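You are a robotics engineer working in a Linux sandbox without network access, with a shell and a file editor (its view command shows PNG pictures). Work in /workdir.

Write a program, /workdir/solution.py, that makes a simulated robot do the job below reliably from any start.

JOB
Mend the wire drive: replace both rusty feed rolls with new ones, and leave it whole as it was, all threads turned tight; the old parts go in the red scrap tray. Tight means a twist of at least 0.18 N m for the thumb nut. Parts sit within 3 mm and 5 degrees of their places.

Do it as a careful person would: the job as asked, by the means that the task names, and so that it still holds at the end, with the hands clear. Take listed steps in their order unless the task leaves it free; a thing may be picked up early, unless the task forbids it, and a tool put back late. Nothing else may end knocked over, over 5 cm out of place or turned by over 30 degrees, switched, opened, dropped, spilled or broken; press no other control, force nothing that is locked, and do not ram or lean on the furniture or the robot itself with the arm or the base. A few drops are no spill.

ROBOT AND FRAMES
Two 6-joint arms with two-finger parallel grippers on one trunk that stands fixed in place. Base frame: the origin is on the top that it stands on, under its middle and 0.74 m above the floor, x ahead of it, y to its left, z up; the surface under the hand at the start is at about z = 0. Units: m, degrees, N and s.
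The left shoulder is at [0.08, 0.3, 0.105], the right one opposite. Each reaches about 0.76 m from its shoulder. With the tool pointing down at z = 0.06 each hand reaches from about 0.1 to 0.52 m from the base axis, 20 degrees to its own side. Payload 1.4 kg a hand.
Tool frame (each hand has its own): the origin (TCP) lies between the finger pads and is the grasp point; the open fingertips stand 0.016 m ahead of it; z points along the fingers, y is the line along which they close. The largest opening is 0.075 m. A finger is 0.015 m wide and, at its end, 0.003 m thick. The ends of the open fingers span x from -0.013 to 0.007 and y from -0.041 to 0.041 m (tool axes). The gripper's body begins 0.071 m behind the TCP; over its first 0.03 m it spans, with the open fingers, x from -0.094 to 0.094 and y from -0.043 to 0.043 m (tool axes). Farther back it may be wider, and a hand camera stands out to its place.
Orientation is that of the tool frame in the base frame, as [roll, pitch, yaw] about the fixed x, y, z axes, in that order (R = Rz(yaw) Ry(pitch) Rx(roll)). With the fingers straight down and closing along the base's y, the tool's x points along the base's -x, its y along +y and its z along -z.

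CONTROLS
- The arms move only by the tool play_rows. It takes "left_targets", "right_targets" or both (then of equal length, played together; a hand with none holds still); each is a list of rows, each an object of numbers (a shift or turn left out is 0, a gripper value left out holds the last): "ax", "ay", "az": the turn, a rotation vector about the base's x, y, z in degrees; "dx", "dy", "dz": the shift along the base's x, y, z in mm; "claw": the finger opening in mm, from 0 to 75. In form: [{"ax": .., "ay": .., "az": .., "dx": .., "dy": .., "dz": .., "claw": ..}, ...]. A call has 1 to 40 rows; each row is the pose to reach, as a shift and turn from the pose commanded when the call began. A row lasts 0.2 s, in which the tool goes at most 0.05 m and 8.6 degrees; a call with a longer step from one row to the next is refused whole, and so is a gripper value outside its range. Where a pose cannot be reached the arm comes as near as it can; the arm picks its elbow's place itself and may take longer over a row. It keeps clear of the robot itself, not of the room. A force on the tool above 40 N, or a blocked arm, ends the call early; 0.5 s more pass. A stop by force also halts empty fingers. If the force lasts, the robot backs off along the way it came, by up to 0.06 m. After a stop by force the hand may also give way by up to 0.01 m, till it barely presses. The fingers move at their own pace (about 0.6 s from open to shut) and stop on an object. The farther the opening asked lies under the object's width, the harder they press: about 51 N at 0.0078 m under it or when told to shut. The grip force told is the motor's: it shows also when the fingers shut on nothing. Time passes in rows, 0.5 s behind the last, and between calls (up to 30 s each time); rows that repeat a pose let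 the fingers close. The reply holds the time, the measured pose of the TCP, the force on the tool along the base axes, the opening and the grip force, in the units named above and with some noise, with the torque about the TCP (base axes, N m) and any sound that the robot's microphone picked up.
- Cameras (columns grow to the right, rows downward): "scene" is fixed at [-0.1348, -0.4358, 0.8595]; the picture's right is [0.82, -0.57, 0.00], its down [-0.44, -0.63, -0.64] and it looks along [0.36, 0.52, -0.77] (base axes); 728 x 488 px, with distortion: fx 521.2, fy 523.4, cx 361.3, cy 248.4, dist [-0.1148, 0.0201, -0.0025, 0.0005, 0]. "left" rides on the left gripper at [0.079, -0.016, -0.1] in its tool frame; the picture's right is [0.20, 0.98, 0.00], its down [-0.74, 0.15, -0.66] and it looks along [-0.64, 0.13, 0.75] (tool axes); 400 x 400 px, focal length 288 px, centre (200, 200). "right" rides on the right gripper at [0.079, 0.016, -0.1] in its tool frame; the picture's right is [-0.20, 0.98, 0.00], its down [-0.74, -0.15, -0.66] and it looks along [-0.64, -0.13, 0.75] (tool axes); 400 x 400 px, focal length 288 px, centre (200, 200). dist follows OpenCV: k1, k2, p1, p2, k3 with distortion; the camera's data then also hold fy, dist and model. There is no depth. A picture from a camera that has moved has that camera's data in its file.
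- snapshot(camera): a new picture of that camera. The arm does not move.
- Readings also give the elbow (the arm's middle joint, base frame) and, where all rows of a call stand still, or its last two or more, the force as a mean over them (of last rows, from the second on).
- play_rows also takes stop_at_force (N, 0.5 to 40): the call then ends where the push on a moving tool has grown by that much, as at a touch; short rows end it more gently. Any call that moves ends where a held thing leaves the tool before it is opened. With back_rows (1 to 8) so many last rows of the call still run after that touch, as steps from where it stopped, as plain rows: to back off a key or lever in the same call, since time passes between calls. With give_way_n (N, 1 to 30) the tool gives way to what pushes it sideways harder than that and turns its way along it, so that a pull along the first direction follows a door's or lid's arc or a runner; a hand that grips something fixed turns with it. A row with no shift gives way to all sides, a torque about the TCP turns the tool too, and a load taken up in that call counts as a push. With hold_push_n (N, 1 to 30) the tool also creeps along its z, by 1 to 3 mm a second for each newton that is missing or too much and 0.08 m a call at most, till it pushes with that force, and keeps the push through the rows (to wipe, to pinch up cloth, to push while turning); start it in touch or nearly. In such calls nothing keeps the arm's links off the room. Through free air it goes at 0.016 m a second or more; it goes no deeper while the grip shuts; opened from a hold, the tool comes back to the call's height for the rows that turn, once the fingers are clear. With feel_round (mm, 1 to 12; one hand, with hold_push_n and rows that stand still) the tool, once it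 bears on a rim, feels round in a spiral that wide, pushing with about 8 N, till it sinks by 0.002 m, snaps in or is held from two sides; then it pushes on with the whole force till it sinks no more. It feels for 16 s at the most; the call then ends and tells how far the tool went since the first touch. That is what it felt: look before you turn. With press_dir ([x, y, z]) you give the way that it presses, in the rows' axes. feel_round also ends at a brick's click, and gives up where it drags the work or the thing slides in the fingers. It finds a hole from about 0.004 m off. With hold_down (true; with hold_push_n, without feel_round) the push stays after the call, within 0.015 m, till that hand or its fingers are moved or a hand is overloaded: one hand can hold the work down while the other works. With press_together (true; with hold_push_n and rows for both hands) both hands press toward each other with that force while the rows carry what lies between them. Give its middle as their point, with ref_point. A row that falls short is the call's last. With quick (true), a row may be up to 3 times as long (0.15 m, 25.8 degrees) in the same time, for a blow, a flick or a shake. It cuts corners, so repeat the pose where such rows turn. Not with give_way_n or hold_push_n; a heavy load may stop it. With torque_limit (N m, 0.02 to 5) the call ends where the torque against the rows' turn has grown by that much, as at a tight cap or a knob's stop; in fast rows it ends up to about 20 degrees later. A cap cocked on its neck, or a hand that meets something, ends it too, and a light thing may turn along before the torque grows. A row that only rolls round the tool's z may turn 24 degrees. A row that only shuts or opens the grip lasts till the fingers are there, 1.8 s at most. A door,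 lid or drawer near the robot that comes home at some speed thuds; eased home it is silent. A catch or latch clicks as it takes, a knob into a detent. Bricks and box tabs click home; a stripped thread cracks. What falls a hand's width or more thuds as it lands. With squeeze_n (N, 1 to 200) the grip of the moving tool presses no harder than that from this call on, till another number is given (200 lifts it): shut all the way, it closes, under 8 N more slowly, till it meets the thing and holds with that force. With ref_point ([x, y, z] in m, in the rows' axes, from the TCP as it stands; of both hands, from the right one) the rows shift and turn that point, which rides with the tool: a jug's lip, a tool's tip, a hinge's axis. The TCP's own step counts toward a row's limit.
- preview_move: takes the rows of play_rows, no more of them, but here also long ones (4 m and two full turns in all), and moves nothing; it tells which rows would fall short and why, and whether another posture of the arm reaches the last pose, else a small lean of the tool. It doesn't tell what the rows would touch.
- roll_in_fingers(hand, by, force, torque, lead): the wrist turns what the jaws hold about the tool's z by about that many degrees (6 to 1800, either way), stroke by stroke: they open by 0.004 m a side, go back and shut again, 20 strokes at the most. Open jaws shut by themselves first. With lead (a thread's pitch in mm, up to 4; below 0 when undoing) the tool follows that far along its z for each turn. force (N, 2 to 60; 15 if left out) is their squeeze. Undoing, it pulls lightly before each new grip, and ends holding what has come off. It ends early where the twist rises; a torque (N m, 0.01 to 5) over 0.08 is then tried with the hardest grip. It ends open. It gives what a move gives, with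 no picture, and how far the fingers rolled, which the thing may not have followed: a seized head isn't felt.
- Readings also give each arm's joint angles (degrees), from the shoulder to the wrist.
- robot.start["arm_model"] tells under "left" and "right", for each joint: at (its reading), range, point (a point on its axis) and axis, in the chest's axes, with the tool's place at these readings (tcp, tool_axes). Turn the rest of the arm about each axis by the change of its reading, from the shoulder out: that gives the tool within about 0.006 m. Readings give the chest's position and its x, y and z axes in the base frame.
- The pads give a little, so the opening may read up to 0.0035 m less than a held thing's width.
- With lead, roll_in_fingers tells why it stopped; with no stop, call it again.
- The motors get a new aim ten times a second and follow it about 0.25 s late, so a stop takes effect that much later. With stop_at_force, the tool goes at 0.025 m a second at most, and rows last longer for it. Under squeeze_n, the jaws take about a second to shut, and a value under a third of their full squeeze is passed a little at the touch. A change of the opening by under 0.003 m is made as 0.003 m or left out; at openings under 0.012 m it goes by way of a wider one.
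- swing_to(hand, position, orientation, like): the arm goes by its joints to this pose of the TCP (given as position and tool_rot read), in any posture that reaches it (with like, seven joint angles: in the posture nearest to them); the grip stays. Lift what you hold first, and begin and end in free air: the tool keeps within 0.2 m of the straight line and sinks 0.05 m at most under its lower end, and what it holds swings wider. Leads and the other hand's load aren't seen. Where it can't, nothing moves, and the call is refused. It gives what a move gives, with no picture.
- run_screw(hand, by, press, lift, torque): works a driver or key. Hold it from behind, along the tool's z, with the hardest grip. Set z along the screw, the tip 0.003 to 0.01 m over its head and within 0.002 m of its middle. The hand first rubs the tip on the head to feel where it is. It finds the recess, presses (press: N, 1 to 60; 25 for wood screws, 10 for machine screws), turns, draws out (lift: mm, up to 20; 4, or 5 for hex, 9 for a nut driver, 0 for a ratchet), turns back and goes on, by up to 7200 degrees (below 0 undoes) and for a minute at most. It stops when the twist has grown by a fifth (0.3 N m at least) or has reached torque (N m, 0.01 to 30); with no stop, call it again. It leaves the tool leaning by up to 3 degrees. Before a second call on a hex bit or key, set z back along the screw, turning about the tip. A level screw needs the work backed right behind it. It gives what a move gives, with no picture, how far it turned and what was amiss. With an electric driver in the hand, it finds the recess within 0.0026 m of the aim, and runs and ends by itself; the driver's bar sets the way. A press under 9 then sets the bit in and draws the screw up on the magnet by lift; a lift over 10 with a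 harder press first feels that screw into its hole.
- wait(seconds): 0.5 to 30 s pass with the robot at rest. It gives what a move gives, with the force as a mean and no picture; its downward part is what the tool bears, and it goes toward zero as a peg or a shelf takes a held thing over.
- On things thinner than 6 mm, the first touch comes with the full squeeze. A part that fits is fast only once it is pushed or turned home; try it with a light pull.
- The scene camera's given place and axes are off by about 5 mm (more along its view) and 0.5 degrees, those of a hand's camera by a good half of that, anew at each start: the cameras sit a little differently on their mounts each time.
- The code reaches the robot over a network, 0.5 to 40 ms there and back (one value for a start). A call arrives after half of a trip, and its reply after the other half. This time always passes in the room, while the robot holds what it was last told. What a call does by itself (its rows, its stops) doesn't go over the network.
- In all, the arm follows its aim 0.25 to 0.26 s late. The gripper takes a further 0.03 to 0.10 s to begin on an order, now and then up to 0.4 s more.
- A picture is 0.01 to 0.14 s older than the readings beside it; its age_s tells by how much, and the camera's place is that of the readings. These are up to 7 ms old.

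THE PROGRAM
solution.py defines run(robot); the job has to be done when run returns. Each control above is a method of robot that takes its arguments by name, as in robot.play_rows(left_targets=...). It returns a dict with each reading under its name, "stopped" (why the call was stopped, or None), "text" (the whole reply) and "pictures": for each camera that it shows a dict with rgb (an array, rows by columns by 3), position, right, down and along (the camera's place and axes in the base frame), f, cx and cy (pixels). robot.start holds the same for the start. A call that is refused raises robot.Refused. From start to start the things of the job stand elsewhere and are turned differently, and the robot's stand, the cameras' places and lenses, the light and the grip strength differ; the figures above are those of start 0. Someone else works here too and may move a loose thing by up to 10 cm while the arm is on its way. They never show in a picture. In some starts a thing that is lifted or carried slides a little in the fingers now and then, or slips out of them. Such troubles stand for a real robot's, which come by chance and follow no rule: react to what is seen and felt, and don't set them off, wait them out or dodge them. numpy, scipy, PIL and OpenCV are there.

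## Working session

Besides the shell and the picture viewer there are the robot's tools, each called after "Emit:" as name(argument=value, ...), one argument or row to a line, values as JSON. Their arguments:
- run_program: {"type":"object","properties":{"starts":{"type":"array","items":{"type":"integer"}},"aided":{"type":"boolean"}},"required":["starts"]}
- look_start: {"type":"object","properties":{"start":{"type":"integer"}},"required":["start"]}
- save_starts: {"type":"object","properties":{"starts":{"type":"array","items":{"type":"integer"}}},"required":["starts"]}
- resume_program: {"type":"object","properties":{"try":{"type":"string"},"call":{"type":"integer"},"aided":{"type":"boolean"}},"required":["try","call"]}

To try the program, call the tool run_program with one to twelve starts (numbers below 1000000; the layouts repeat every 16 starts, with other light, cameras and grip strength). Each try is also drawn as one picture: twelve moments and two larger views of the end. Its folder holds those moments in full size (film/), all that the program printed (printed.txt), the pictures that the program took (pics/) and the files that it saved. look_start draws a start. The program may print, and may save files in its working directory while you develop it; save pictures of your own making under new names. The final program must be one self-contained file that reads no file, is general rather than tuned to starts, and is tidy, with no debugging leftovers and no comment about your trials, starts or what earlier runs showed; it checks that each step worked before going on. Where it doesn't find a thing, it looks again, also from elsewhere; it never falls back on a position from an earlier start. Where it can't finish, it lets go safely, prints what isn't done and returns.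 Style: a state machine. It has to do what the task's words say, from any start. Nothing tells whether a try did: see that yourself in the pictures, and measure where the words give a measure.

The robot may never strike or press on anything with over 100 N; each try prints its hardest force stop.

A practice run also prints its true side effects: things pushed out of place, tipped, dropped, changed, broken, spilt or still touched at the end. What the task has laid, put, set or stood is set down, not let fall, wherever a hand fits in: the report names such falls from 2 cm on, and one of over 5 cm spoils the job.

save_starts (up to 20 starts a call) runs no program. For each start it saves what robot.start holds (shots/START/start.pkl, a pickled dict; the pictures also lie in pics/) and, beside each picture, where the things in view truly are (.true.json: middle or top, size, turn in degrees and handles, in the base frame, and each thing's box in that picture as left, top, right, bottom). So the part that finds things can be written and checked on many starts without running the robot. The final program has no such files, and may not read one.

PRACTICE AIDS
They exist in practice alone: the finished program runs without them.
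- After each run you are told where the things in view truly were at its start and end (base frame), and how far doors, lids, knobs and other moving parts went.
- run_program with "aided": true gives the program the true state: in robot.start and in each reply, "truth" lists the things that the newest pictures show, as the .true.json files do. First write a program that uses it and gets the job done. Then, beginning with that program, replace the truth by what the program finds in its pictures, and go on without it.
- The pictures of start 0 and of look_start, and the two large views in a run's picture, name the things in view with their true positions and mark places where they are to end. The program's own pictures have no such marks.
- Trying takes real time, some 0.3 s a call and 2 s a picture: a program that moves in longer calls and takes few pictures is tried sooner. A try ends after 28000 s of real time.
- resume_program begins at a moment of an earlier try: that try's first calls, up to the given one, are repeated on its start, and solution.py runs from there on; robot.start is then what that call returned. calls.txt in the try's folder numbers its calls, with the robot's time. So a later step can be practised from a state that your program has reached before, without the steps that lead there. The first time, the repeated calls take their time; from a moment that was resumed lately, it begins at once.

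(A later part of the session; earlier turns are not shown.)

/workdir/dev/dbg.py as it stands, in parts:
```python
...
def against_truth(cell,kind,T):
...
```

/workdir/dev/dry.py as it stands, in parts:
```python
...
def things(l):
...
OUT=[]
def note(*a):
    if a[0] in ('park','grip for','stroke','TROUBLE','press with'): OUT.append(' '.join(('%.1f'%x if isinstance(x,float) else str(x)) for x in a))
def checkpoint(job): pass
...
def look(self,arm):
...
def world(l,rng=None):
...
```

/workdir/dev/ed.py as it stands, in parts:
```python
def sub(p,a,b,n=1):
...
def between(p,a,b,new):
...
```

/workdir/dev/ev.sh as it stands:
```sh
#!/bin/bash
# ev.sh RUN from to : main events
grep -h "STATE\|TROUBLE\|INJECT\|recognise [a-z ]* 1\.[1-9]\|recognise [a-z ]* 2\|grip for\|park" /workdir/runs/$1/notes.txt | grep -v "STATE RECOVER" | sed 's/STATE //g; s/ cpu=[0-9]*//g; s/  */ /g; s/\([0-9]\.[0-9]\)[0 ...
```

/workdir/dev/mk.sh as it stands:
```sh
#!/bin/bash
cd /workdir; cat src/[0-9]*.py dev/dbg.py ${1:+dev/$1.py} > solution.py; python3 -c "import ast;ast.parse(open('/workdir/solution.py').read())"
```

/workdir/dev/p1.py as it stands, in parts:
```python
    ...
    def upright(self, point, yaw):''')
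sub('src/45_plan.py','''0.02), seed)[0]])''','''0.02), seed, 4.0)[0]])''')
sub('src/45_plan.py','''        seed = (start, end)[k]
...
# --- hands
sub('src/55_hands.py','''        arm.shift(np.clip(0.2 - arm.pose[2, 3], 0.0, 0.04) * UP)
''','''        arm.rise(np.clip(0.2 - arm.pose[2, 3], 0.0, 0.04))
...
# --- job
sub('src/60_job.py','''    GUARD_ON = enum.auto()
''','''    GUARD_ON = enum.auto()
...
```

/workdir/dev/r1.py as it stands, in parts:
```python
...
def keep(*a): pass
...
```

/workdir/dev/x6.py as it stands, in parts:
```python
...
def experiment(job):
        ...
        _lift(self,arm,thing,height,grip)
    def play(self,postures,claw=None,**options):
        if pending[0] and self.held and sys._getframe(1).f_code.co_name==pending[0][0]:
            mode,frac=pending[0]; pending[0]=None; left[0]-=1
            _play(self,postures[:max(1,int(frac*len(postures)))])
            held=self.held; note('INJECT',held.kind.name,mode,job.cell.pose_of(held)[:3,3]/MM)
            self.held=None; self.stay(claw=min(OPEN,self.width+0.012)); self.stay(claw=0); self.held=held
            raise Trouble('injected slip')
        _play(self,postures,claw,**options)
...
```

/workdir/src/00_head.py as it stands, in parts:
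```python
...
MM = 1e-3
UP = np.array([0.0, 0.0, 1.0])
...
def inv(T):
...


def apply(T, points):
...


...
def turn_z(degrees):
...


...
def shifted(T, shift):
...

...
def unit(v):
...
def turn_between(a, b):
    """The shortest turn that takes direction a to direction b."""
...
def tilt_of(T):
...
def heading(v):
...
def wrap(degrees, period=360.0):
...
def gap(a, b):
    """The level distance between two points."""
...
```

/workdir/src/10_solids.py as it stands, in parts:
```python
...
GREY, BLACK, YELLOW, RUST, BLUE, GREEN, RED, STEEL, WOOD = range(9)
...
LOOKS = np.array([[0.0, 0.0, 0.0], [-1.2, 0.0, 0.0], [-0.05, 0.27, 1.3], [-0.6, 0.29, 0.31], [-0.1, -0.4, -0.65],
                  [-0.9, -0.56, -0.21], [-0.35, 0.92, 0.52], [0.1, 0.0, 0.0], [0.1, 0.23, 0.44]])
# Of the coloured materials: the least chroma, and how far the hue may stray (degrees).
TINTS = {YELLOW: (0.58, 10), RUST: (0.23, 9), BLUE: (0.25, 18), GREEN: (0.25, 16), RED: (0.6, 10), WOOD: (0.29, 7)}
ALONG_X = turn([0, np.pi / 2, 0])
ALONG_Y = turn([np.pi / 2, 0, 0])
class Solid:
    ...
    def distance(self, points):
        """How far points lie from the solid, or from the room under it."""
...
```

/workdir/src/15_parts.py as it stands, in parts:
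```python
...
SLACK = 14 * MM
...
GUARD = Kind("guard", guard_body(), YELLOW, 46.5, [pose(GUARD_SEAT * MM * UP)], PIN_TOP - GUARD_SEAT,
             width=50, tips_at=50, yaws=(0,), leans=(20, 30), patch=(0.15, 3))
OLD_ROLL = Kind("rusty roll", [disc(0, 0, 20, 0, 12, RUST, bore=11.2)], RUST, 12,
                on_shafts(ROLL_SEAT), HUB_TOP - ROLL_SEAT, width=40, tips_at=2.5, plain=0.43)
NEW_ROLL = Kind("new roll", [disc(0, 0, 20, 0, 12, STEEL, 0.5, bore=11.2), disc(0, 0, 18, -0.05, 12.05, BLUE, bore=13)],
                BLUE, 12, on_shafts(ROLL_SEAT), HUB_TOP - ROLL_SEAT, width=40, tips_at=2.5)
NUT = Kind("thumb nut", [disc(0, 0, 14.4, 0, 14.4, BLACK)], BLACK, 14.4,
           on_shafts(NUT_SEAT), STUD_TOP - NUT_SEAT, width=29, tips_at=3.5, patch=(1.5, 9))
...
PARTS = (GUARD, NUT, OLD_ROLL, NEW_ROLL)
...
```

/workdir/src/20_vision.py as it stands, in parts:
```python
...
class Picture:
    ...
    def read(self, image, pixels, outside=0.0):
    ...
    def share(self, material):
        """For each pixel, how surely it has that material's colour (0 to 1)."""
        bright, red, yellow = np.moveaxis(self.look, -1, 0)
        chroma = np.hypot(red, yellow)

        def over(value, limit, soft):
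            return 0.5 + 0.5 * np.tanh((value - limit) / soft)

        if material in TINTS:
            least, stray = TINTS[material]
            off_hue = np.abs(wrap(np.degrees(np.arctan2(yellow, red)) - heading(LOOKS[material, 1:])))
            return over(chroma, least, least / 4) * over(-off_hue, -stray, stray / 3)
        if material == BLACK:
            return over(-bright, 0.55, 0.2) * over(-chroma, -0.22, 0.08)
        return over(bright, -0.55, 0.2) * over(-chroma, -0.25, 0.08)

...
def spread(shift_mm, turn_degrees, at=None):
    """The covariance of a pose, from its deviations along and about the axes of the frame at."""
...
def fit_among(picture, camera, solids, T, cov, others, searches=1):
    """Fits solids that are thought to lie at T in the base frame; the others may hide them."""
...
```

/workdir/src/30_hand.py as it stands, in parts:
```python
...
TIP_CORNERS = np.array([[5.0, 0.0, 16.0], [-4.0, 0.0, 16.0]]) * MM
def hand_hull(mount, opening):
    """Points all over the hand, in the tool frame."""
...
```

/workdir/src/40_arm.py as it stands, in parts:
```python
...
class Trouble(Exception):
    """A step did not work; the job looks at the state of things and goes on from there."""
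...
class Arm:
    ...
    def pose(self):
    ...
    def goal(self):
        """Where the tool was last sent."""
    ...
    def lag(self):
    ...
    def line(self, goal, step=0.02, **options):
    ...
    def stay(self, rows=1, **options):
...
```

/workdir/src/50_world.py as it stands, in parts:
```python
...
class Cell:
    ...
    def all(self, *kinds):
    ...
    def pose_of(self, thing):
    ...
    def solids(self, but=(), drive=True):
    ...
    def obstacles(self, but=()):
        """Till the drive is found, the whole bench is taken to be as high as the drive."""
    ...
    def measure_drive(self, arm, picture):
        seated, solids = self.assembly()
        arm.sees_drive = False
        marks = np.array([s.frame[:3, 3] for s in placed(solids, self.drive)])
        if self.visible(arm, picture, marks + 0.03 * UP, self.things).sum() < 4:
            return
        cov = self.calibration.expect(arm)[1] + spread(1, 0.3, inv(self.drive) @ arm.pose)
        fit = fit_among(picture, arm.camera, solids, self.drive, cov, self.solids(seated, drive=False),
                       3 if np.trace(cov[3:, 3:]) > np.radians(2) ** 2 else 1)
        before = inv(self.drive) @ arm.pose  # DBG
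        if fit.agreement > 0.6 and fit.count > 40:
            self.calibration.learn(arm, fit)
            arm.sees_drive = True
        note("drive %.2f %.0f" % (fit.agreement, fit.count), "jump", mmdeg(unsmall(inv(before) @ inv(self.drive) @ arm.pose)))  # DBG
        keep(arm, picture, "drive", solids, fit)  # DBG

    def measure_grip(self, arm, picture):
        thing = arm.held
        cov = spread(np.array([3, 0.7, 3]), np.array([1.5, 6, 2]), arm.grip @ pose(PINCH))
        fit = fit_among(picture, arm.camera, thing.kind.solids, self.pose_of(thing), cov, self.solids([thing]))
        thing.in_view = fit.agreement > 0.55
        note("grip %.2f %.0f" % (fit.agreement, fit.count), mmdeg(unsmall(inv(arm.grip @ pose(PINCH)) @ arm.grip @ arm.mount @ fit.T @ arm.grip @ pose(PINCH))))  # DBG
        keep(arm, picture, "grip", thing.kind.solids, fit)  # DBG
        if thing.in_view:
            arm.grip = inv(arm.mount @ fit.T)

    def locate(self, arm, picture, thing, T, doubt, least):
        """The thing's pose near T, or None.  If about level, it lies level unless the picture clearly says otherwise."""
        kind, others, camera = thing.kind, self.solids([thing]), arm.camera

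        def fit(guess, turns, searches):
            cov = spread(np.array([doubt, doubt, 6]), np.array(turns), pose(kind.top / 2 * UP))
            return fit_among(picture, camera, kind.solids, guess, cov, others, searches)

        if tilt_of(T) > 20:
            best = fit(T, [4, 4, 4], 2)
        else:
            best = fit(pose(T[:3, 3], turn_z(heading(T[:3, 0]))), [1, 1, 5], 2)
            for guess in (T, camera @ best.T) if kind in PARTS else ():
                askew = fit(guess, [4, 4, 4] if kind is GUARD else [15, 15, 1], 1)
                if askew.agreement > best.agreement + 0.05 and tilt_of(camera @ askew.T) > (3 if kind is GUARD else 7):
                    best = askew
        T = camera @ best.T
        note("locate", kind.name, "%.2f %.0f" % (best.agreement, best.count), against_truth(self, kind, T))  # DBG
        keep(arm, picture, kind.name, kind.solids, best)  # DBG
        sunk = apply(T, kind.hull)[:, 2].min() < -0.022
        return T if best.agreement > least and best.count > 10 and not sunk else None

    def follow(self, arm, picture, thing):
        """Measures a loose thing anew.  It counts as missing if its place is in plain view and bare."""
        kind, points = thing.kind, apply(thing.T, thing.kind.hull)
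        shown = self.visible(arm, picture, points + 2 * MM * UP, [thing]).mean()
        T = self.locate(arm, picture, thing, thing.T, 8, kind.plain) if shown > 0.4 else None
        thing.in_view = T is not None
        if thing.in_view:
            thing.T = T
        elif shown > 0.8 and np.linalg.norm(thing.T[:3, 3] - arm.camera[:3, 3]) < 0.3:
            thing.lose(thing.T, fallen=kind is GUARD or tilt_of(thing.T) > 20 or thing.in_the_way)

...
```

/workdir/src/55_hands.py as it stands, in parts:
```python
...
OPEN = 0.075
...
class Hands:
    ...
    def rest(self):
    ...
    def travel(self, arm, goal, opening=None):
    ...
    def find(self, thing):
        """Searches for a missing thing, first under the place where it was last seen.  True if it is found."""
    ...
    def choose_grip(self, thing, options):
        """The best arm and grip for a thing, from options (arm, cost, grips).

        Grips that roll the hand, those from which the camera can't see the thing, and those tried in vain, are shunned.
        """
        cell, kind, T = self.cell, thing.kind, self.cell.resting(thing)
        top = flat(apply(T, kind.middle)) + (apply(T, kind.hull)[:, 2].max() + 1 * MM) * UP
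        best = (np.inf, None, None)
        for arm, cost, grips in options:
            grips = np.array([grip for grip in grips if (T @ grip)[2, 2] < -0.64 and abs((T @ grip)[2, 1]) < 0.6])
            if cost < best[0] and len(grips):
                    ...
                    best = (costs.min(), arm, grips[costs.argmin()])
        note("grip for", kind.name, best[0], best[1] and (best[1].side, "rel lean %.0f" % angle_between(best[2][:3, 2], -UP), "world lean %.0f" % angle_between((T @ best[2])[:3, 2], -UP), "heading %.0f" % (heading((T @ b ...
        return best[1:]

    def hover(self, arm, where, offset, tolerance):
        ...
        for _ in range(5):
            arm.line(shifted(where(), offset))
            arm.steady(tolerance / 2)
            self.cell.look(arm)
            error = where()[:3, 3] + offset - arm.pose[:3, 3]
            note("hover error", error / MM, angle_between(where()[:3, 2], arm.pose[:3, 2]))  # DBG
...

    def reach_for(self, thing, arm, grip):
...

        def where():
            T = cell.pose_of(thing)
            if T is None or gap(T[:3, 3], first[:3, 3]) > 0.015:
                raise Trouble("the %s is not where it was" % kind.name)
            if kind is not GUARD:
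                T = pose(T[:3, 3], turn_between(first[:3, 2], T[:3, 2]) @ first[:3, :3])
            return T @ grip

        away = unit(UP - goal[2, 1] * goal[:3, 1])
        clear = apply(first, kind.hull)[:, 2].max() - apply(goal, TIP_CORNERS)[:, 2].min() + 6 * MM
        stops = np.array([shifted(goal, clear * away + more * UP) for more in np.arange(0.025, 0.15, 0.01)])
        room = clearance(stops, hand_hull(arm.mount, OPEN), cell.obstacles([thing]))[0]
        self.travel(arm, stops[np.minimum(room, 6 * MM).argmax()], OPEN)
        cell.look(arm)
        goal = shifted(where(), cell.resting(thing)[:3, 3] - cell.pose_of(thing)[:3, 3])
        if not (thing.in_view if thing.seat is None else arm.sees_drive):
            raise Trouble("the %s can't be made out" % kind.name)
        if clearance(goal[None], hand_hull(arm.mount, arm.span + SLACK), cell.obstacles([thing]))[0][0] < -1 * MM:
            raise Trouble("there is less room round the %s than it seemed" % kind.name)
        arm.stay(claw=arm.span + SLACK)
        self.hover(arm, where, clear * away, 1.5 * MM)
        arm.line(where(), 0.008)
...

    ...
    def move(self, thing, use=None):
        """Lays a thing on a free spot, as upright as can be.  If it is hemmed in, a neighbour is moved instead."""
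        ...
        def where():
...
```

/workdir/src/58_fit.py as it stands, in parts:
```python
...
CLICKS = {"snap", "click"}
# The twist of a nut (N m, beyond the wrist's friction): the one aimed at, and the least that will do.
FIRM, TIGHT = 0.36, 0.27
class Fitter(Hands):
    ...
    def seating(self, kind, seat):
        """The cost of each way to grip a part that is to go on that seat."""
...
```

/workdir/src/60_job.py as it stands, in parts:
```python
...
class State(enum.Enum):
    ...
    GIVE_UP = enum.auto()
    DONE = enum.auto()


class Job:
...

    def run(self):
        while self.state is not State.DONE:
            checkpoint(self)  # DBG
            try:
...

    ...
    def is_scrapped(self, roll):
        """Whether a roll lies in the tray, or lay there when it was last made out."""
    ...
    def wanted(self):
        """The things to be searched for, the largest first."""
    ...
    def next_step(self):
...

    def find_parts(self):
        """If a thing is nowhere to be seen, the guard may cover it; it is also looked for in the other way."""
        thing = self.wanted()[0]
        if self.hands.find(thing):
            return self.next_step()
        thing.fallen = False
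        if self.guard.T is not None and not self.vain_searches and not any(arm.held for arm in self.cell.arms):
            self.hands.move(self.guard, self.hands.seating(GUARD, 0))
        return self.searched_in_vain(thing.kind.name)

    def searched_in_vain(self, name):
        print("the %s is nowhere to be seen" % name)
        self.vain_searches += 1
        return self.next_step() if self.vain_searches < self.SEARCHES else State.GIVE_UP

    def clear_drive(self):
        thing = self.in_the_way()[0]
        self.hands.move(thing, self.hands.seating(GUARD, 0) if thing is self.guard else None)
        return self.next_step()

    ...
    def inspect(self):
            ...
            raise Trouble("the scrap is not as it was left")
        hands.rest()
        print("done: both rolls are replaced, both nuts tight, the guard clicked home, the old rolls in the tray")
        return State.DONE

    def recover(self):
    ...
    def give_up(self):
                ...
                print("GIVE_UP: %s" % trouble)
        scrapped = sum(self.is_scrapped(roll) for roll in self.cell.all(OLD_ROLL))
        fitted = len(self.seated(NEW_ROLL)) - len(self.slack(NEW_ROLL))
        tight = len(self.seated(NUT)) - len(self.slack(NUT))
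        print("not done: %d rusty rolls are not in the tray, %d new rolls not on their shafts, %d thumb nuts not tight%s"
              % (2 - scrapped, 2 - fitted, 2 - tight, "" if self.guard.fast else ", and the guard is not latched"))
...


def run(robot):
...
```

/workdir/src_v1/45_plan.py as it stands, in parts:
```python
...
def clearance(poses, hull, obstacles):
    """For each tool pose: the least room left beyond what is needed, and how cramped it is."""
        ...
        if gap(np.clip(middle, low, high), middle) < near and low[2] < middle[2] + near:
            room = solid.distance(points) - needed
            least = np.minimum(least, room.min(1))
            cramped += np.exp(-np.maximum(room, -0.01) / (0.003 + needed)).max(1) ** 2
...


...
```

```bash
cd /workdir; cp -r src src_v2; python3 - <<'E'
import sys; sys.path.insert(0,'dev')
from ed import *
# overexposed yellow
between('src/10_solids.py',"# Of the coloured materials","ALONG_X =","""# Of the coloured materials: the least chroma, the hue, and how far that may stray (degrees).
TINTS = {YELLOW: (0.58, 82, 14), RUST: (0.23, 47, 9), BLUE: (0.25, -122, 18), GREEN: (0.25, -159, 16),
         RED: (0.6, 29.5, 10), WOOD: (0.29, 62.5, 7)}
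""")
sub('src/20_vision.py',"""            least, stray = TINTS[material]
            off_hue = np.abs(wrap(np.degrees(np.arctan2(yellow, red)) - heading(LOOKS[material, 1:])))""","""            least, hue, stray = TINTS[material]
            off_hue = np.abs(wrap(np.degrees(np.arctan2(yellow, red)) - hue))""")
# margin beside tall things
sub('src/45_plan.py',"""    \"\"\"For each tool pose: the least room left beyond what is needed, and how cramped it is.\"\"\"""","""    \"\"\"For each tool pose: the least room left beyond what is needed, and how cramped it is.

    More is needed far from the fingertips, and deep down beside a tall obstacle.
    \"\"\"""")
sub('src/45_plan.py',"            room = solid.distance(points) - needed\n","            room = solid.distance(points) - needed - 0.06 * np.clip(middle[2] - points[..., 2], 0, 0.08)\n")
# drive agreement
sub('src/50_world.py',"if fit.agreement > 0.6 and fit.count > 40:","if fit.agreement > (0.54 if fit.count > 120 else 0.6) and fit.count > 40:")
# nut in its own shadow
sub('src/50_world.py',"""        thing = arm.held
        cov = spread(np.array([3, 0.7, 3])""","""        \"\"\"Measures how the held thing sits in the fingers.  Close over its seat a nut is lost in its own shadow.\"\"\"
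        thing = arm.held
        place = (inv(self.drive) @ self.pose_of(thing))[:3, 3]
        if thing.kind is NUT and min(np.linalg.norm(place - seat[:3, 3]) for seat in NUT.seats) < 0.022:
            return
        cov = spread(np.array([3, 0.7, 3])""")
between('src/50_world.py',"    def locate(","    def follow(",'''    def locate(self, arm, picture, thing, T, doubt, least):
        """The thing's pose near T, or None.

        A thing that is about level is taken to lie level unless the picture clearly says otherwise.
        A mere glimpse shows that it is there, but does not change its pose.
        """
        kind, others, camera = thing.kind, self.solids([thing]), arm.camera

        def fit(guess, turns, searches):
            cov = spread(np.array([doubt, doubt, 6]), np.array(turns), pose(kind.top / 2 * UP))
            return fit_among(picture, camera, kind.solids, guess, cov, others, searches)

        if tilt_of(T) > 45:
            best = fit(T, [4, 4, 4], 2)
        else:
            best = fit(pose(T[:3, 3], turn_z(heading(T[:3, 0]))), [1, 1, 5], 2)
            for guess in (T, camera @ best.T) if kind in PARTS else ():
                askew = fit(guess, [4, 4, 4] if kind is GUARD else [15, 15, 1], 1)
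                if (askew.agreement > best.agreement + 0.05 and askew.count > max(best.count, 25)
                        and (3 if kind is GUARD else 7) < tilt_of(camera @ askew.T) < 45):
                    best = askew
        seen = camera @ best.T
        note("locate", kind.name, "%.2f %.0f" % (best.agreement, best.count), against_truth(self, kind, seen))  # DBG
        keep(arm, picture, kind.name, kind.solids, best)  # DBG
        if best.agreement < least or best.count < 10 or apply(seen, kind.hull)[:, 2].min() < -0.022:
            return None
        return seen if best.count > 20 else T

''')
# hover blocked, room checked at every correction
sub('src/55_hands.py',"""            arm.line(shifted(where(), offset))
            arm.steady""","""            arm.line(shifted(where(), offset))
            if arm.lag[2] > 0.012:
                raise Trouble("something is in the way of the %s hand" % arm.side)
            arm.steady""")
between('src/55_hands.py',"        def where():\n            T = cell.pose_of(thing)","        arm.stay(claw=arm.span + SLACK)\n        self.hover",'''        def where():
            T = cell.pose_of(thing)
            if T is None or gap(T[:3, 3], first[:3, 3]) > 0.015:
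                raise Trouble("the %s is not where it was" % kind.name)
            if kind is not GUARD:
                T = pose(T[:3, 3], turn_between(first[:3, 2], T[:3, 2]) @ first[:3, :3])
            resting = shifted(T @ grip, (cell.resting(thing) - T)[:3, 3])
            if clearance(resting[None], hand_hull(arm.mount, arm.span + SLACK), cell.obstacles([thing]))[0][0] < -3 * MM:
                raise Trouble("there is less room round the %s than it seemed" % kind.name)
            return T @ grip

        away = unit(UP - goal[2, 1] * goal[:3, 1])
        clear = apply(first, kind.hull)[:, 2].max() - apply(goal, TIP_CORNERS)[:, 2].min() + 6 * MM
        stops = np.array([shifted(goal, clear * away + more * UP) for more in np.arange(0.025, 0.15, 0.01)])
        room = clearance(stops, hand_hull(arm.mount, OPEN), cell.obstacles([thing]))[0]
        self.travel(arm, stops[np.minimum(room, 6 * MM).argmax()], OPEN)
        cell.look(arm)
        if thing.T is not None and not thing.in_view or thing.seat is not None and not arm.sees_drive:
            raise Trouble("the %s can't be made out" % kind.name)
''')
# a rusty roll that stays lost does not hold up the rest
between('src/60_job.py',"    def find_parts(","    def clear_drive(",'''    def find_parts(self):
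        """If a thing is nowhere to be seen, the guard may cover it.  A lost rusty roll does not hold up the rest."""
        cell, thing = self.cell, self.wanted()[0]
        if self.hands.find(thing):
            return self.next_step()
        thing.fallen = False
        if thing.kind is OLD_ROLL and self.vain_searches:
            cell.things.remove(thing)
            return self.next_step()
        if self.guard.T is not None and not self.vain_searches and not any(arm.held for arm in cell.arms):
            self.hands.move(self.guard, self.hands.seating(GUARD, 0))
        return self.searched_in_vain(thing.kind.name)

    def searched_in_vain(self, name):
        print("the %s is nowhere to be seen" % name)
        self.vain_searches += 1
        return self.next_step() if self.vain_searches < self.SEARCHES else State.GIVE_UP

''')
sub('src/60_job.py',"""        hands.rest()
        print("done: both rolls are replaced, both nuts tight, the guard clicked home, the old rolls in the tray")
        return State.DONE
""","""        hands.rest()
        return State.REPORT
""")
between('src/60_job.py',"        scrapped = sum(self.is_scrapped","\n\ndef run(",'''        return State.REPORT

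    def report(self):
        counts = {"rusty rolls in the tray": (sum(self.is_scrapped(roll) for roll in self.cell.all(OLD_ROLL)), 2),
                  "new rolls on their shafts": (sum(roll.fast for roll in self.cell.all(NEW_ROLL)), 2),
                  "thumb nuts tight": (sum(nut.fast for nut in self.cell.all(NUT)), 2),
                  "guard clicked home": (self.guard.fast, 1)}
        for name, (done, due) in counts.items():
            print("%s: %s, %d of %d" % ("done" if done == due else "NOT DONE", name, done, due))
        return State.DONE
''')
sub('src/60_job.py',"    DONE = enum.auto()","    REPORT = enum.auto()\n    DONE = enum.auto()")
sub('dev/x6.py',"    def play(self,postures,claw=None,**options):\n","    def play(self,postures,claw=None,**options):\n        if SPY[0].last['t']>2300+st['t']: raise SystemError('time cap')\n")
E
cat > dev/t16.py <<'E'
exec(open('/workdir/dev/dry.py').read())
import io,contextlib
for l in map(int,sys.argv[1:]):
    job=world(l); OUT.clear(); buf=io.StringIO()
    with contextlib.redirect_stdout(buf): job.run()
    print(l,'NOT DONE' in buf.getvalue(),' | '.join(o for o in OUT if 'new roll' in o or 'TROUBLE' in o or 'rusty' in o).replace('grip for ','').replace('rusty roll','old').replace('rel lean ','r').replace('world lean ','w').replace('heading ','h').replace(', 0.04','').replace("'",""))
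E
(python3 dev/t16.py 0 1 2 3 4 5 6 7 > /tmp/a.txt 2>&1 & python3 dev/t16.py 8 9 10 11 12 13 14 15 > /tmp/b.txt 2>&1; wait); cat /tmp/a.txt /tmp/b.txt | cut -c1-400
```

```text
0 False old 3.7 (left, r10, w10, h-80) | old 3.9 (left, r10, w10, h-70) | new roll 5.2 (right, r10, w10, h0) | new roll 5.4 (left, r40, w40, h10)
1 False old 4.1 (left, r10, w10, h-80) | old 4.8 (left, r20, w20, h-70) | new roll 4.6 (right, r30, w30, h-10) | new roll 3.5 (right, r10, w10, h-40)
2 False old 3.7 (left, r0, w0, h-90) | old 3.8 (left, r10, w10, h-70) | new roll 5.4 (right, r25, w2, h-70) | new roll 5.3 (right, r15, w15, h-220)
3 False old 3.8 (left, r10, w10, h-80) | old 4.1 (left, r10, w10, h-70) | new roll 4.6 (right, r20, w20, h0) | new roll 4.8 (right, r0, w0, h-70)
4 False old 3.6 (left, r10, w10, h-80) | old 3.7 (left, r10, w10, h-70) | new roll 4.2 (left, r0, w0, h-80) | new roll 6.4 (right, r15, w15, h-190)
5 False old 4.7 (left, r20, w20, h-80) | old 5.6 (left, r30, w30, h-70) | new roll 3.7 (right, r0, w0, h-20) | new roll 5.9 (right, r40, w14, h1)
6 False old 4.7 (left, r20, w20, h-80) | old 5.6 (left, r30, w30, h-70) | new roll 4.9 (right, r15, w15, h-210) | new roll 8.1 (right, r0, w0, h-70)
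7 False old 3.6 (left, r10, w10, h-80) | old 3.8 (left, r10, w10, h-70) | new roll 3.8 (left, r0, w0, h-90) | new roll 4.0 (left, r10, w10, h-100)
8 False old 3.8 (left, r0, w0, h-90) | old 4.1 (left, r10, w10, h-70) | new roll 4.6 (right, r30, w30, h-240) | new roll 4.1 (left, r10, w10, h-110)
9 False old 4.1 (left, r10, w10, h-80) | old 4.8 (left, r20, w20, h-70) | new roll 3.7 (right, r10, w10, h10) | new roll 4.0 (right, r10, w10, h-60)
10 False old 4.7 (left, r20, w20, h-80) | old 5.6 (left, r30, w30, h-70) | new roll 4.4 (right, r10, w10, h-210) | new roll 4.2 (right, r20, w20, h0)
11 False old 3.6 (left, r0, w0, h-80) | old 3.6 (left, r10, w10, h-70) | new roll 3.8 (left, r10, w10, h-90) | new roll 10.2 (right, r15, w15, h-40)
12 False old 4.7 (left, r20, w20, h-80) | old 5.6 (left, r30, w30, h-70) | new roll 4.1 (right, r0, w0, h-30) | new roll 4.5 (right, r15, w15, h-70)
13 False old 4.7 (left, r20, w20, h-80) | old 5.6 (left, r30, w30, h-70) | new roll 3.5 (right, r10, w10, h-20) | new roll 3.5 (right, r10, w10, h-10)
14 False old 3.8 (left, r10, w10, h-80) | old 4.1 (left, r10, w10, h-70) | new roll 4.2 (right, r10, w10, h-210) | new roll 4.8 (right, r15, w15, h-50)
15 False old 3.8 (left, r10, w10, h-80) | old 4.1 (left, r10, w10, h-70) | new roll 4.3 (right, r20, w20, h0) | new roll 4.4 (right, r0, w0, h30)
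```

```bash
cd /workdir; dev/mk.sh
```

```text
(no output)
```

Emit:
run_program(
  starts=[100,101,102,103,104,105,106,107,108,112,113,114],
)

```text
start 100: the program ran to its end; ended at 1055 s after 685 calls; force stops 0; side effects: none; picture: runs/028_start100/film.png
truly, at the start (base frame, m): new feed roll middle [0.213, -0.101, 0.006], turned 35.0 degrees; new feed roll middle [0.172, -0.007, 0.006], turned 85.0 degrees; roll guard middle [0.238, 0.05, 0.111], turned -90.0 degrees; rusty feed roll middle [0.254, 0.083, 0.096], turned -90.0 degrees; rusty feed roll middle [0.254, 0.017, 0.096], turned -90.0 degrees; scrap top [0.32, 0.35, 0.004], turned -90.0 degrees; red scrap tray middle [0.32, 0.35, 0.015], turned -90.0 degrees; peg board middle [0.25, -0.22, 0.01], turned -90.0 degrees; leaflet middle [0.55, -0.02, 0.133], turned -99.0 degrees
truly, at the end (base frame, m): new feed roll middle [0.254, 0.083, 0.096], turned 26.0 degrees; new feed roll middle [0.254, 0.017, 0.096], turned -140.0 degrees; roll guard middle [0.238, 0.05, 0.111], turned -90.0 degrees; rusty feed roll middle [0.328, 0.319, 0.01], turned -13.0 degrees; rusty feed roll middle [0.318, 0.382, 0.01], turned -66.0 degrees; scrap top [0.32, 0.35, 0.004], turned -90.0 degrees; red scrap tray middle [0.32, 0.35, 0.015], turned -90.0 degrees; peg board middle [0.25, -0.22, 0.01], turned -90.0 degrees
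done: rusty rolls in the tray, 2 of 2
done: new rolls on their shafts, 2 of 2
done: thumb nuts tight, 2 of 2
done: guard clicked home, 1 of 1

start 101: the program ran to its end; ended at 1025 s after 669 calls; force stops 0; side effects: none; picture: runs/028_start101/film.png
truly, at the start (base frame, m): new feed roll middle [0.274, -0.376, 0.006], turned -124.0 degrees; new feed roll middle [0.457, -0.363, 0.014], turned -132.0 degrees; thumb nut middle [0.304, -0.067, 0.111], turned -90.0 degrees; thumb nut middle [0.304, -0.133, 0.111], turned -90.0 degrees; roll guard middle [0.288, -0.1, 0.111], turned -90.0 degrees; rusty feed roll middle [0.304, -0.067, 0.096], turned -90.0 degrees; rusty feed roll middle [0.304, -0.133, 0.096], turned -90.0 degrees; scrap top [0.37, 0.2, 0.004], turned -90.0 degrees; peg board middle [0.409, -0.344, 0.01], turned -83.0 degrees; red scrap tray middle [0.37, 0.2, 0.015], turned -90.0 degrees; leaflet middle [0.609, 0.008, 0.133], turned -72.0 degrees
truly, at the end (base frame, m): new feed roll middle [0.304, -0.067, 0.096], turned -45.0 degrees; new feed roll middle [0.304, -0.133, 0.096], turned -90.0 degrees; thumb nut middle [0.304, -0.133, 0.11], turned 19.0 degrees; thumb nut middle [0.304, -0.067, 0.11], turned 26.0 degrees; roll guard middle [0.288, -0.1, 0.111], turned -90.0 degrees; rusty feed roll middle [0.368, 0.232, 0.01], turned -60.0 degrees; rusty feed roll middle [0.373, 0.168, 0.01], turned -69.0 degrees; scrap top [0.37, 0.2, 0.004], turned -90.0 degrees; peg board middle [0.409, -0.344, 0.01], turned -83.0 degrees; red scrap tray middle [0.37, 0.2, 0.015], turned -90.0 degrees
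ROLL_ON: the new roll can't be made out beside its seat
done: rusty rolls in the tray, 2 of 2
done: new rolls on their shafts, 2 of 2
done: thumb nuts tight, 2 of 2
done: guard clicked home, 1 of 1

start 102: the program ran to its end; ended at 997 s after 684 calls; force stops 0; side effects: none; picture: runs/028_start102/film.png
truly, at the start (base frame, m): new feed roll middle [0.21, -0.126, 0.006], turned -48.0 degrees; new feed roll middle [0.46, -0.191, 0.006], turned -32.0 degrees; roll guard middle [0.288, -0.1, 0.111], turned -90.0 degrees; scrap top [0.37, 0.2, 0.004], turned -90.0 degrees; red scrap tray middle [0.37, 0.2, 0.015], turned -90.0 degrees; peg board middle [0.3, -0.37, 0.01], turned -90.0 degrees; leaflet middle [0.671, -0.204, 0.133], turned -86.0 degrees
truly, at the end (base frame, m): roll guard middle [0.288, -0.1, 0.111], turned -90.0 degrees; rusty feed roll middle [0.37, 0.231, 0.01], turned -64.0 degrees; rusty feed roll middle [0.372, 0.17, 0.01], turned -109.0 degrees; scrap top [0.37, 0.2, 0.004], turned -90.0 degrees; peg board middle [0.3, -0.37, 0.01], turned -90.0 degrees; red scrap tray middle [0.37, 0.2, 0.015], turned -90.0 degrees
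done: rusty rolls in the tray, 2 of 2
done: new rolls on their shafts, 2 of 2
done: thumb nuts tight, 2 of 2
done: guard clicked home, 1 of 1

start 103: the program ran to its end; ended at 942 s after 630 calls; force stops 0; side effects: none; picture: runs/028_start103/film.png
truly, at the start (base frame, m): new feed roll middle [0.236, -0.023, 0.006], turned 72.0 degrees; new feed roll middle [0.114, -0.113, 0.006], turned 166.0 degrees; roll guard middle [0.288, 0.1, 0.111], turned -90.0 degrees; scrap top [0.37, 0.4, 0.004], turned -90.0 degrees; red scrap tray middle [0.37, 0.4, 0.015], turned -90.0 degrees; peg board middle [0.3, -0.17, 0.01], turned -90.0 degrees; leaflet middle [0.622, 0.18, 0.133], turned -76.0 degrees
truly, at the end (base frame, m): roll guard middle [0.288, 0.1, 0.111], turned -90.0 degrees; rusty feed roll middle [0.371, 0.43, 0.01], turned -12.0 degrees; rusty feed roll middle [0.368, 0.37, 0.01], turned 31.0 degrees; scrap top [0.37, 0.4, 0.004], turned -90.0 degrees; red scrap tray middle [0.37, 0.4, 0.015], turned -90.0 degrees; peg board middle [0.3, -0.17, 0.01], turned -90.0 degrees
done: rusty rolls in the tray, 2 of 2
done: new rolls on their shafts, 2 of 2
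done: thumb nuts tight, 2 of 2
done: guard clicked home, 1 of 1

start 104: the program ran to its end; ended at 1017 s after 705 calls; force stops 0; side effects: none; picture: runs/028_start104/film.png
truly, at the start (base frame, m): new feed roll middle [0.297, -0.144, 0.006], turned -52.0 degrees; new feed roll middle [0.086, -0.119, 0.006], turned 172.0 degrees; roll guard middle [0.188, 0.0, 0.111], turned -90.0 degrees; rusty feed roll middle [0.204, 0.033, 0.096], turned -90.0 degrees; rusty feed roll middle [0.204, -0.033, 0.096], turned -90.0 degrees; scrap top [0.27, 0.3, 0.004], turned -90.0 degrees; red scrap tray middle [0.27, 0.3, 0.015], turned -90.0 degrees; peg board middle [0.2, -0.27, 0.01], turned -90.0 degrees; leaflet middle [0.552, 0.015, 0.133], turned -94.0 degrees
truly, at the end (base frame, m): new feed roll middle [0.204, 0.033, 0.096], turned -103.0 degrees; new feed roll middle [0.204, -0.033, 0.096], turned -150.0 degrees; roll guard middle [0.188, 0.0, 0.111], turned -90.0 degrees; rusty feed roll middle [0.269, 0.331, 0.01], turned -80.0 degrees; rusty feed roll middle [0.271, 0.271, 0.01], turned 20.0 degrees; scrap top [0.27, 0.3, 0.004], turned -90.0 degrees; red scrap tray middle [0.27, 0.3, 0.015], turned -90.0 degrees; peg board middle [0.2, -0.27, 0.01], turned -90.0 degrees
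GUARD_ON: the guard is not where it was
done: rusty rolls in the tray, 2 of 2
done: new rolls on their shafts, 2 of 2
done: thumb nuts tight, 2 of 2
done: guard clicked home, 1 of 1

start 105: the program ran to its end; ended at 1359 s after 820 calls; force stops 0; side effects: none; picture: runs/028_start105/film.png
truly, at the start (base frame, m): new feed roll middle [0.363, -0.272, 0.006], turned 119.0 degrees; new feed roll middle [0.242, -0.208, 0.018], turned 42.0 degrees; roll guard middle [0.288, -0.05, 0.111], turned -90.0 degrees; scrap top [0.37, 0.25, 0.004], turned -90.0 degrees; red scrap tray middle [0.37, 0.25, 0.015], turned -90.0 degrees; peg board middle [0.189, -0.23, 0.01], turned -124.0 degrees; leaflet middle [0.642, -0.156, 0.133], turned -87.0 degrees
truly, at the end (base frame, m): roll guard middle [0.288, -0.05, 0.111], turned -90.0 degrees; rusty feed roll middle [0.372, 0.222, 0.01], turned -47.0 degrees; rusty feed roll middle [0.369, 0.28, 0.01], turned -20.0 degrees; scrap top [0.37, 0.25, 0.004], turned -90.0 degrees; red scrap tray middle [0.37, 0.25, 0.015], turned -90.0 degrees; peg board middle [0.185, -0.235, 0.01], turned -124.0 degrees
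SCRAP_ROLL: stopped in row 10 (left hand): the held thing left the tool; the commanded pose is now the measured one
done: rusty rolls in the tray, 2 of 2
done: new rolls on their shafts, 2 of 2
done: thumb nuts tight, 2 of 2
done: guard clicked home, 1 of 1

start 106: the program ran to its end; ended at 934 s after 641 calls; force stops 0; side effects: none; picture: runs/028_start106/film.png
truly, at the start (base frame, m): new feed roll middle [0.183, -0.173, 0.006], turned -104.0 degrees; new feed roll middle [0.427, -0.313, 0.006], turned 27.0 degrees; roll guard middle [0.288, -0.1, 0.111], turned -90.0 degrees; scrap top [0.37, 0.2, 0.004], turned -90.0 degrees; red scrap tray middle [0.37, 0.2, 0.015], turned -90.0 degrees; peg board middle [0.3, -0.37, 0.01], turned -90.0 degrees; leaflet middle [0.617, -0.047, 0.133], turned -93.0 degrees
truly, at the end (base frame, m): roll guard middle [0.288, -0.1, 0.111], turned -90.0 degrees; rusty feed roll middle [0.376, 0.234, 0.01], turned -15.0 degrees; rusty feed roll middle [0.373, 0.167, 0.01], turned -64.0 degrees; scrap top [0.37, 0.2, 0.004], turned -90.0 degrees; peg board middle [0.3, -0.37, 0.01], turned -90.0 degrees; red scrap tray middle [0.37, 0.2, 0.015], turned -90.0 degrees
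done: rusty rolls in the tray, 2 of 2
done: new rolls on their shafts, 2 of 2
done: thumb nuts tight, 2 of 2
done: guard clicked home, 1 of 1

start 107: the program ran to its end; ended at 918 s after 629 calls; force stops 0; side effects: none; picture: runs/028_start107/film.png
truly, at the start (base frame, m): new feed roll middle [0.114, -0.105, 0.006], turned 7.0 degrees; new feed roll middle [0.336, 0.03, 0.006], turned -165.0 degrees; roll guard middle [0.188, 0.1, 0.111], turned -90.0 degrees; scrap top [0.27, 0.4, 0.004], turned -90.0 degrees; red scrap tray middle [0.27, 0.4, 0.015], turned -90.0 degrees; peg board middle [0.2, -0.17, 0.01], turned -90.0 degrees; leaflet middle [0.54, 0.025, 0.133], turned -82.0 degrees
truly, at the end (base frame, m): roll guard middle [0.188, 0.1, 0.111], turned -90.0 degrees; rusty feed roll middle [0.271, 0.432, 0.01], turned -11.0 degrees; rusty feed roll middle [0.27, 0.37, 0.01], turned 30.0 degrees; scrap top [0.27, 0.4, 0.004], turned -90.0 degrees; red scrap tray middle [0.27, 0.4, 0.015], turned -90.0 degrees; peg board middle [0.2, -0.17, 0.01], turned -90.0 degrees
done: rusty rolls in the tray, 2 of 2
done: new rolls on their shafts, 2 of 2
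done: thumb nuts tight, 2 of 2
done: guard clicked home, 1 of 1

start 108: the program ran to its end; ended at 1024 s after 686 calls; force stops 0; side effects: none; picture: runs/028_start108/film.png
truly, at the start (base frame, m): new feed roll middle [0.221, -0.29, 0.006], turned 75.0 degrees; new feed roll middle [0.285, -0.234, 0.006], turned 87.0 degrees; roll guard middle [0.288, -0.1, 0.111], turned -90.0 degrees; scrap top [0.37, 0.2, 0.004], turned -90.0 degrees; red scrap tray middle [0.37, 0.2, 0.015], turned -90.0 degrees; peg board middle [0.3, -0.37, 0.01], turned -90.0 degrees; leaflet middle [0.656, -0.046, 0.133], turned -91.0 degrees
truly, at the end (base frame, m): roll guard middle [0.288, -0.1, 0.111], turned -90.0 degrees; rusty feed roll middle [0.37, 0.231, 0.01], turned -83.0 degrees; rusty feed roll middle [0.374, 0.165, 0.01], turned -68.0 degrees; scrap top [0.37, 0.2, 0.004], turned -90.0 degrees; peg board middle [0.3, -0.37, 0.01], turned -90.0 degrees; red scrap tray middle [0.37, 0.2, 0.015], turned -90.0 degrees
done: rusty rolls in the tray, 2 of 2
done: new rolls on their shafts, 2 of 2
done: thumb nuts tight, 2 of 2
done: guard clicked home, 1 of 1

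start 112: the program ran to its end; ended at 950 s after 662 calls; force stops 0; side effects: none; picture: runs/028_start112/film.png
truly, at the start (base frame, m): new feed roll middle [0.147, -0.223, 0.006], turned -41.0 degrees; new feed roll middle [0.163, -0.049, 0.006], turned 6.0 degrees; roll guard middle [0.238, 0.0, 0.111], turned -90.0 degrees; scrap top [0.32, 0.3, 0.004], turned -90.0 degrees; red scrap tray middle [0.32, 0.3, 0.015], turned -90.0 degrees; peg board middle [0.25, -0.27, 0.01], turned -90.0 degrees; leaflet middle [0.625, 0.11, 0.133], turned -100.0 degrees
truly, at the end (base frame, m): roll guard middle [0.238, 0.0, 0.111], turned -90.0 degrees; rusty feed roll middle [0.32, 0.326, 0.01], turned 80.0 degrees; rusty feed roll middle [0.317, 0.27, 0.01], turned -67.0 degrees; scrap top [0.32, 0.3, 0.004], turned -90.0 degrees; red scrap tray middle [0.32, 0.3, 0.015], turned -90.0 degrees; peg board middle [0.25, -0.27, 0.01], turned -90.0 degrees
done: rusty rolls in the tray, 2 of 2
done: new rolls on their shafts, 2 of 2
done: thumb nuts tight, 2 of 2
done: guard clicked home, 1 of 1

start 113: the program ran to its end; ended at 1292 s after 912 calls; force stops 0; side effects: none; picture: runs/028_start113/film.png
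truly, at the start (base frame, m): new feed roll middle [0.433, -0.29, 0.006], turned 124.0 degrees; new feed roll middle [0.286, -0.463, 0.006], turned -33.0 degrees; roll guard middle [0.288, -0.05, 0.111], turned -90.0 degrees; scrap top [0.37, 0.25, 0.004], turned -90.0 degrees; red scrap tray middle [0.37, 0.25, 0.015], turned -90.0 degrees; peg board middle [0.3, -0.32, 0.01], turned -90.0 degrees; leaflet middle [0.67, -0.036, 0.133], turned -96.0 degrees
truly, at the end (base frame, m): roll guard middle [0.288, -0.05, 0.111], turned -90.0 degrees; rusty feed roll middle [0.37, 0.282, 0.01], turned -60.0 degrees; rusty feed roll middle [0.371, 0.219, 0.01], turned -69.0 degrees; scrap top [0.37, 0.25, 0.004], turned -90.0 degrees; peg board middle [0.3, -0.32, 0.01], turned -90.0 degrees; red scrap tray middle [0.37, 0.25, 0.015], turned -90.0 degrees
done: rusty rolls in the tray, 2 of 2
done: new rolls on their shafts, 2 of 2
done: thumb nuts tight, 2 of 2
done: guard clicked home, 1 of 1

start 114: the program ran to its end; ended at 1094 s after 705 calls; force stops 0; side effects: none; picture: runs/028_start114/film.png
truly, at the start (base frame, m): new feed roll middle [0.278, -0.081, 0.013], turned -5.0 degrees; new feed roll middle [0.101, 0.072, 0.006], turned 56.0 degrees; roll guard middle [0.188, 0.05, 0.111], turned -90.0 degrees; scrap top [0.27, 0.35, 0.004], turned -90.0 degrees; red scrap tray middle [0.27, 0.35, 0.015], turned -90.0 degrees; peg board middle [0.278, -0.174, 0.01], turned -67.0 degrees; leaflet middle [0.554, 0.157, 0.133], turned -88.0 degrees
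truly, at the end (base frame, m): roll guard middle [0.188, 0.05, 0.111], turned -90.0 degrees; rusty feed roll middle [0.269, 0.383, 0.01], turned 60.0 degrees; rusty feed roll middle [0.269, 0.319, 0.01], turned -12.0 degrees; scrap top [0.27, 0.35, 0.004], turned -90.0 degrees; red scrap tray middle [0.27, 0.35, 0.015], turned -90.0 degrees; peg board middle [0.28, -0.172, 0.01], turned -68.0 degrees
ROLL_ON: the right hand fell short on its way
NUT_ON: there is no free way for the right hand
FIND_PARTS: there is no free way for the right hand
done: rusty rolls in the tray, 2 of 2
done: new rolls on their shafts, 2 of 2
done: thumb nuts tight, 2 of 2
done: guard clicked home, 1 of 1
```

```bash
cd /workdir; for d in runs/028_start*; do echo "${d##*_} $(grep -h 'twists\|snapped' $d/notes.txt | sed 's/^#[0-9]* //; s/twists //; s/friction/f/; s/  */ /g; s/\[ /[/g' | tr '\n' ';' | cut -c1-260)"; done; dev/ev.sh 028_start113 | grep -v "grip for\|park" | tr '\n' ';'; echo; dev/ev.sh 028_start114 280 560
```

```text
start100 [0 10 15 25 31 27 36 38] f 0.08;[0 10 24 23 34 27 25 44 29 23 42 51] f 0.09;snapped {'snap', 'heard'} [-0.2 0.3 36.8];
start101 [0 0 22 23 21 22 41 20 30 32 36 44] f 0.12;[0 3 18 23 26 26 25 19 31 41 42] f 0.12;snapped {'heard', 'snap'} [-1. -0.7 39.5];
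start102 [0 13 36 31 44 67] f 0.10;[0 6 17 34 42 48] f 0.08;snapped {'heard', 'snap'} [-0.6 -0.7 39.2];
start103 [0 14 44 43] f 0.11;[0 8 24 33 42 30 39 24 42 59] f 0.11;snapped {'heard', 'snap'} [-0.2 -0.4 39.8];
start104 [0 9 29 31 41 47] f 0.09;[0 18 34 30 33 53 49] f 0.13;snapped {'snap', 'heard'} [-2.4 0.4 45.3];
start105 [0 4 18 27] f 0.11;[0 6 30 59 51] f 0.11;[0 3 19 21 29 27 34 49 48] f 0.12;snapped {'heard', 'snap'} [-2.1 -1.2 49.3];
start106 [0 11 26 35 36 41] f 0.09;[0 11 30 30 35 58 49] f 0.09;snapped {'snap', 'heard'} [-1.9 -0.9 40.9];
start107 [0 13 14 21 29 31 46 54] f 0.09;[0 7 39 24 39 41] f 0.08;snapped {'heard', 'snap'} [0.2 -0. 29.3];
start108 [0 -2 29 41 35 40 47] f 0.10;[0 2 15 17 25 25 26 33 44 52] f 0.11;snapped {'heard', 'snap'} [-0.7 -1.8 43.6];
start112 [0 7 28 31 39 42] f 0.10;[0 4 17 32 28 35 44 52] f 0.12;snapped {'heard', 'snap'} [-0.6 1.2 45.5];
start113 [0 21 29 36 50] f 0.09;[0 5 29 32 43 47] f 0.10;snapped {'heard', 'snap'} [-1.3 -0.8 43.5];
start114 [0 -1 43 43] f 0.10;[0 6 22 29 26 35 47 48] f 0.08;snapped {'heard', 'snap'} [-0.5 1.1 33.4];
#0 PREPARE t=0;#0 FIND_DRIVE t=0;#20 FIND_PARTS t=51;#41 FIND_PARTS t=127;#45 FIND_PARTS t=135;#71 GUARD_OFF t=226;#99 NUT_OFF t=264;#303 NUT_OFF t=498;#395 SCRAP_ROLL t=641;#421 SCRAP_ROLL t=673;#446 ROLL_ON t=704;#495 ROLL_ON t=757;#549 NUT_ON t=811;#595 TIGHTEN t=856;#758 NUT_ON t=1063;#789 TIGHTEN t=1112;#848 GUARD_ON t=1215;#885 PRESS_GUARD t=1257;#908 INSPECT t=1280;#912 REPORT t=1292;
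#280 SCRAP_ROLL t=483
#280 grip for rusty roll 2.5 (left, r0, w0, h-80, 0.04)
#309 ROLL_ON t=521
#309 grip for new roll 5.4 (right, r15, w15, h-224, 0.04)
#318 TROUBLE ROLL_ON the right hand fell short on its way
#322 FIND_PARTS t=543
#332 recognise new roll 1.77 0.91 t2 h9 at [105.1 69.6 4. ] tilt 2
#332 ROLL_ON t=567
#332 grip for new roll 5.5 (right, r30, w28, h-5, 0.04)
#374 ROLL_ON t=625
#374 grip for new roll 4.9 (right, r25, w5, h-71, 0.04)
#417 NUT_ON t=678
#417 grip for nut 1.9 (left, r0, w0, h21, 0.029)
#417 TROUBLE NUT_ON there is no free way for the right hand
#421 FIND_PARTS t=683
#421 TROUBLE FIND_PARTS there is no free way for the right hand
#425 FIND_PARTS t=688
#436 recognise nut 1.55 0.69 t1 h111 | 1.21 0.69 t179 h-69 at [238.8 219.3 4. ] tilt 1
#436 NUT_ON t=718
#436 grip for nut 3.4 (left, r0, w1, h-260, 0.029)
#468 TIGHTEN t=768
#533 NUT_ON t=869
#533 grip for nut 2.0 (left, r0, w0, h60, 0.029)
```

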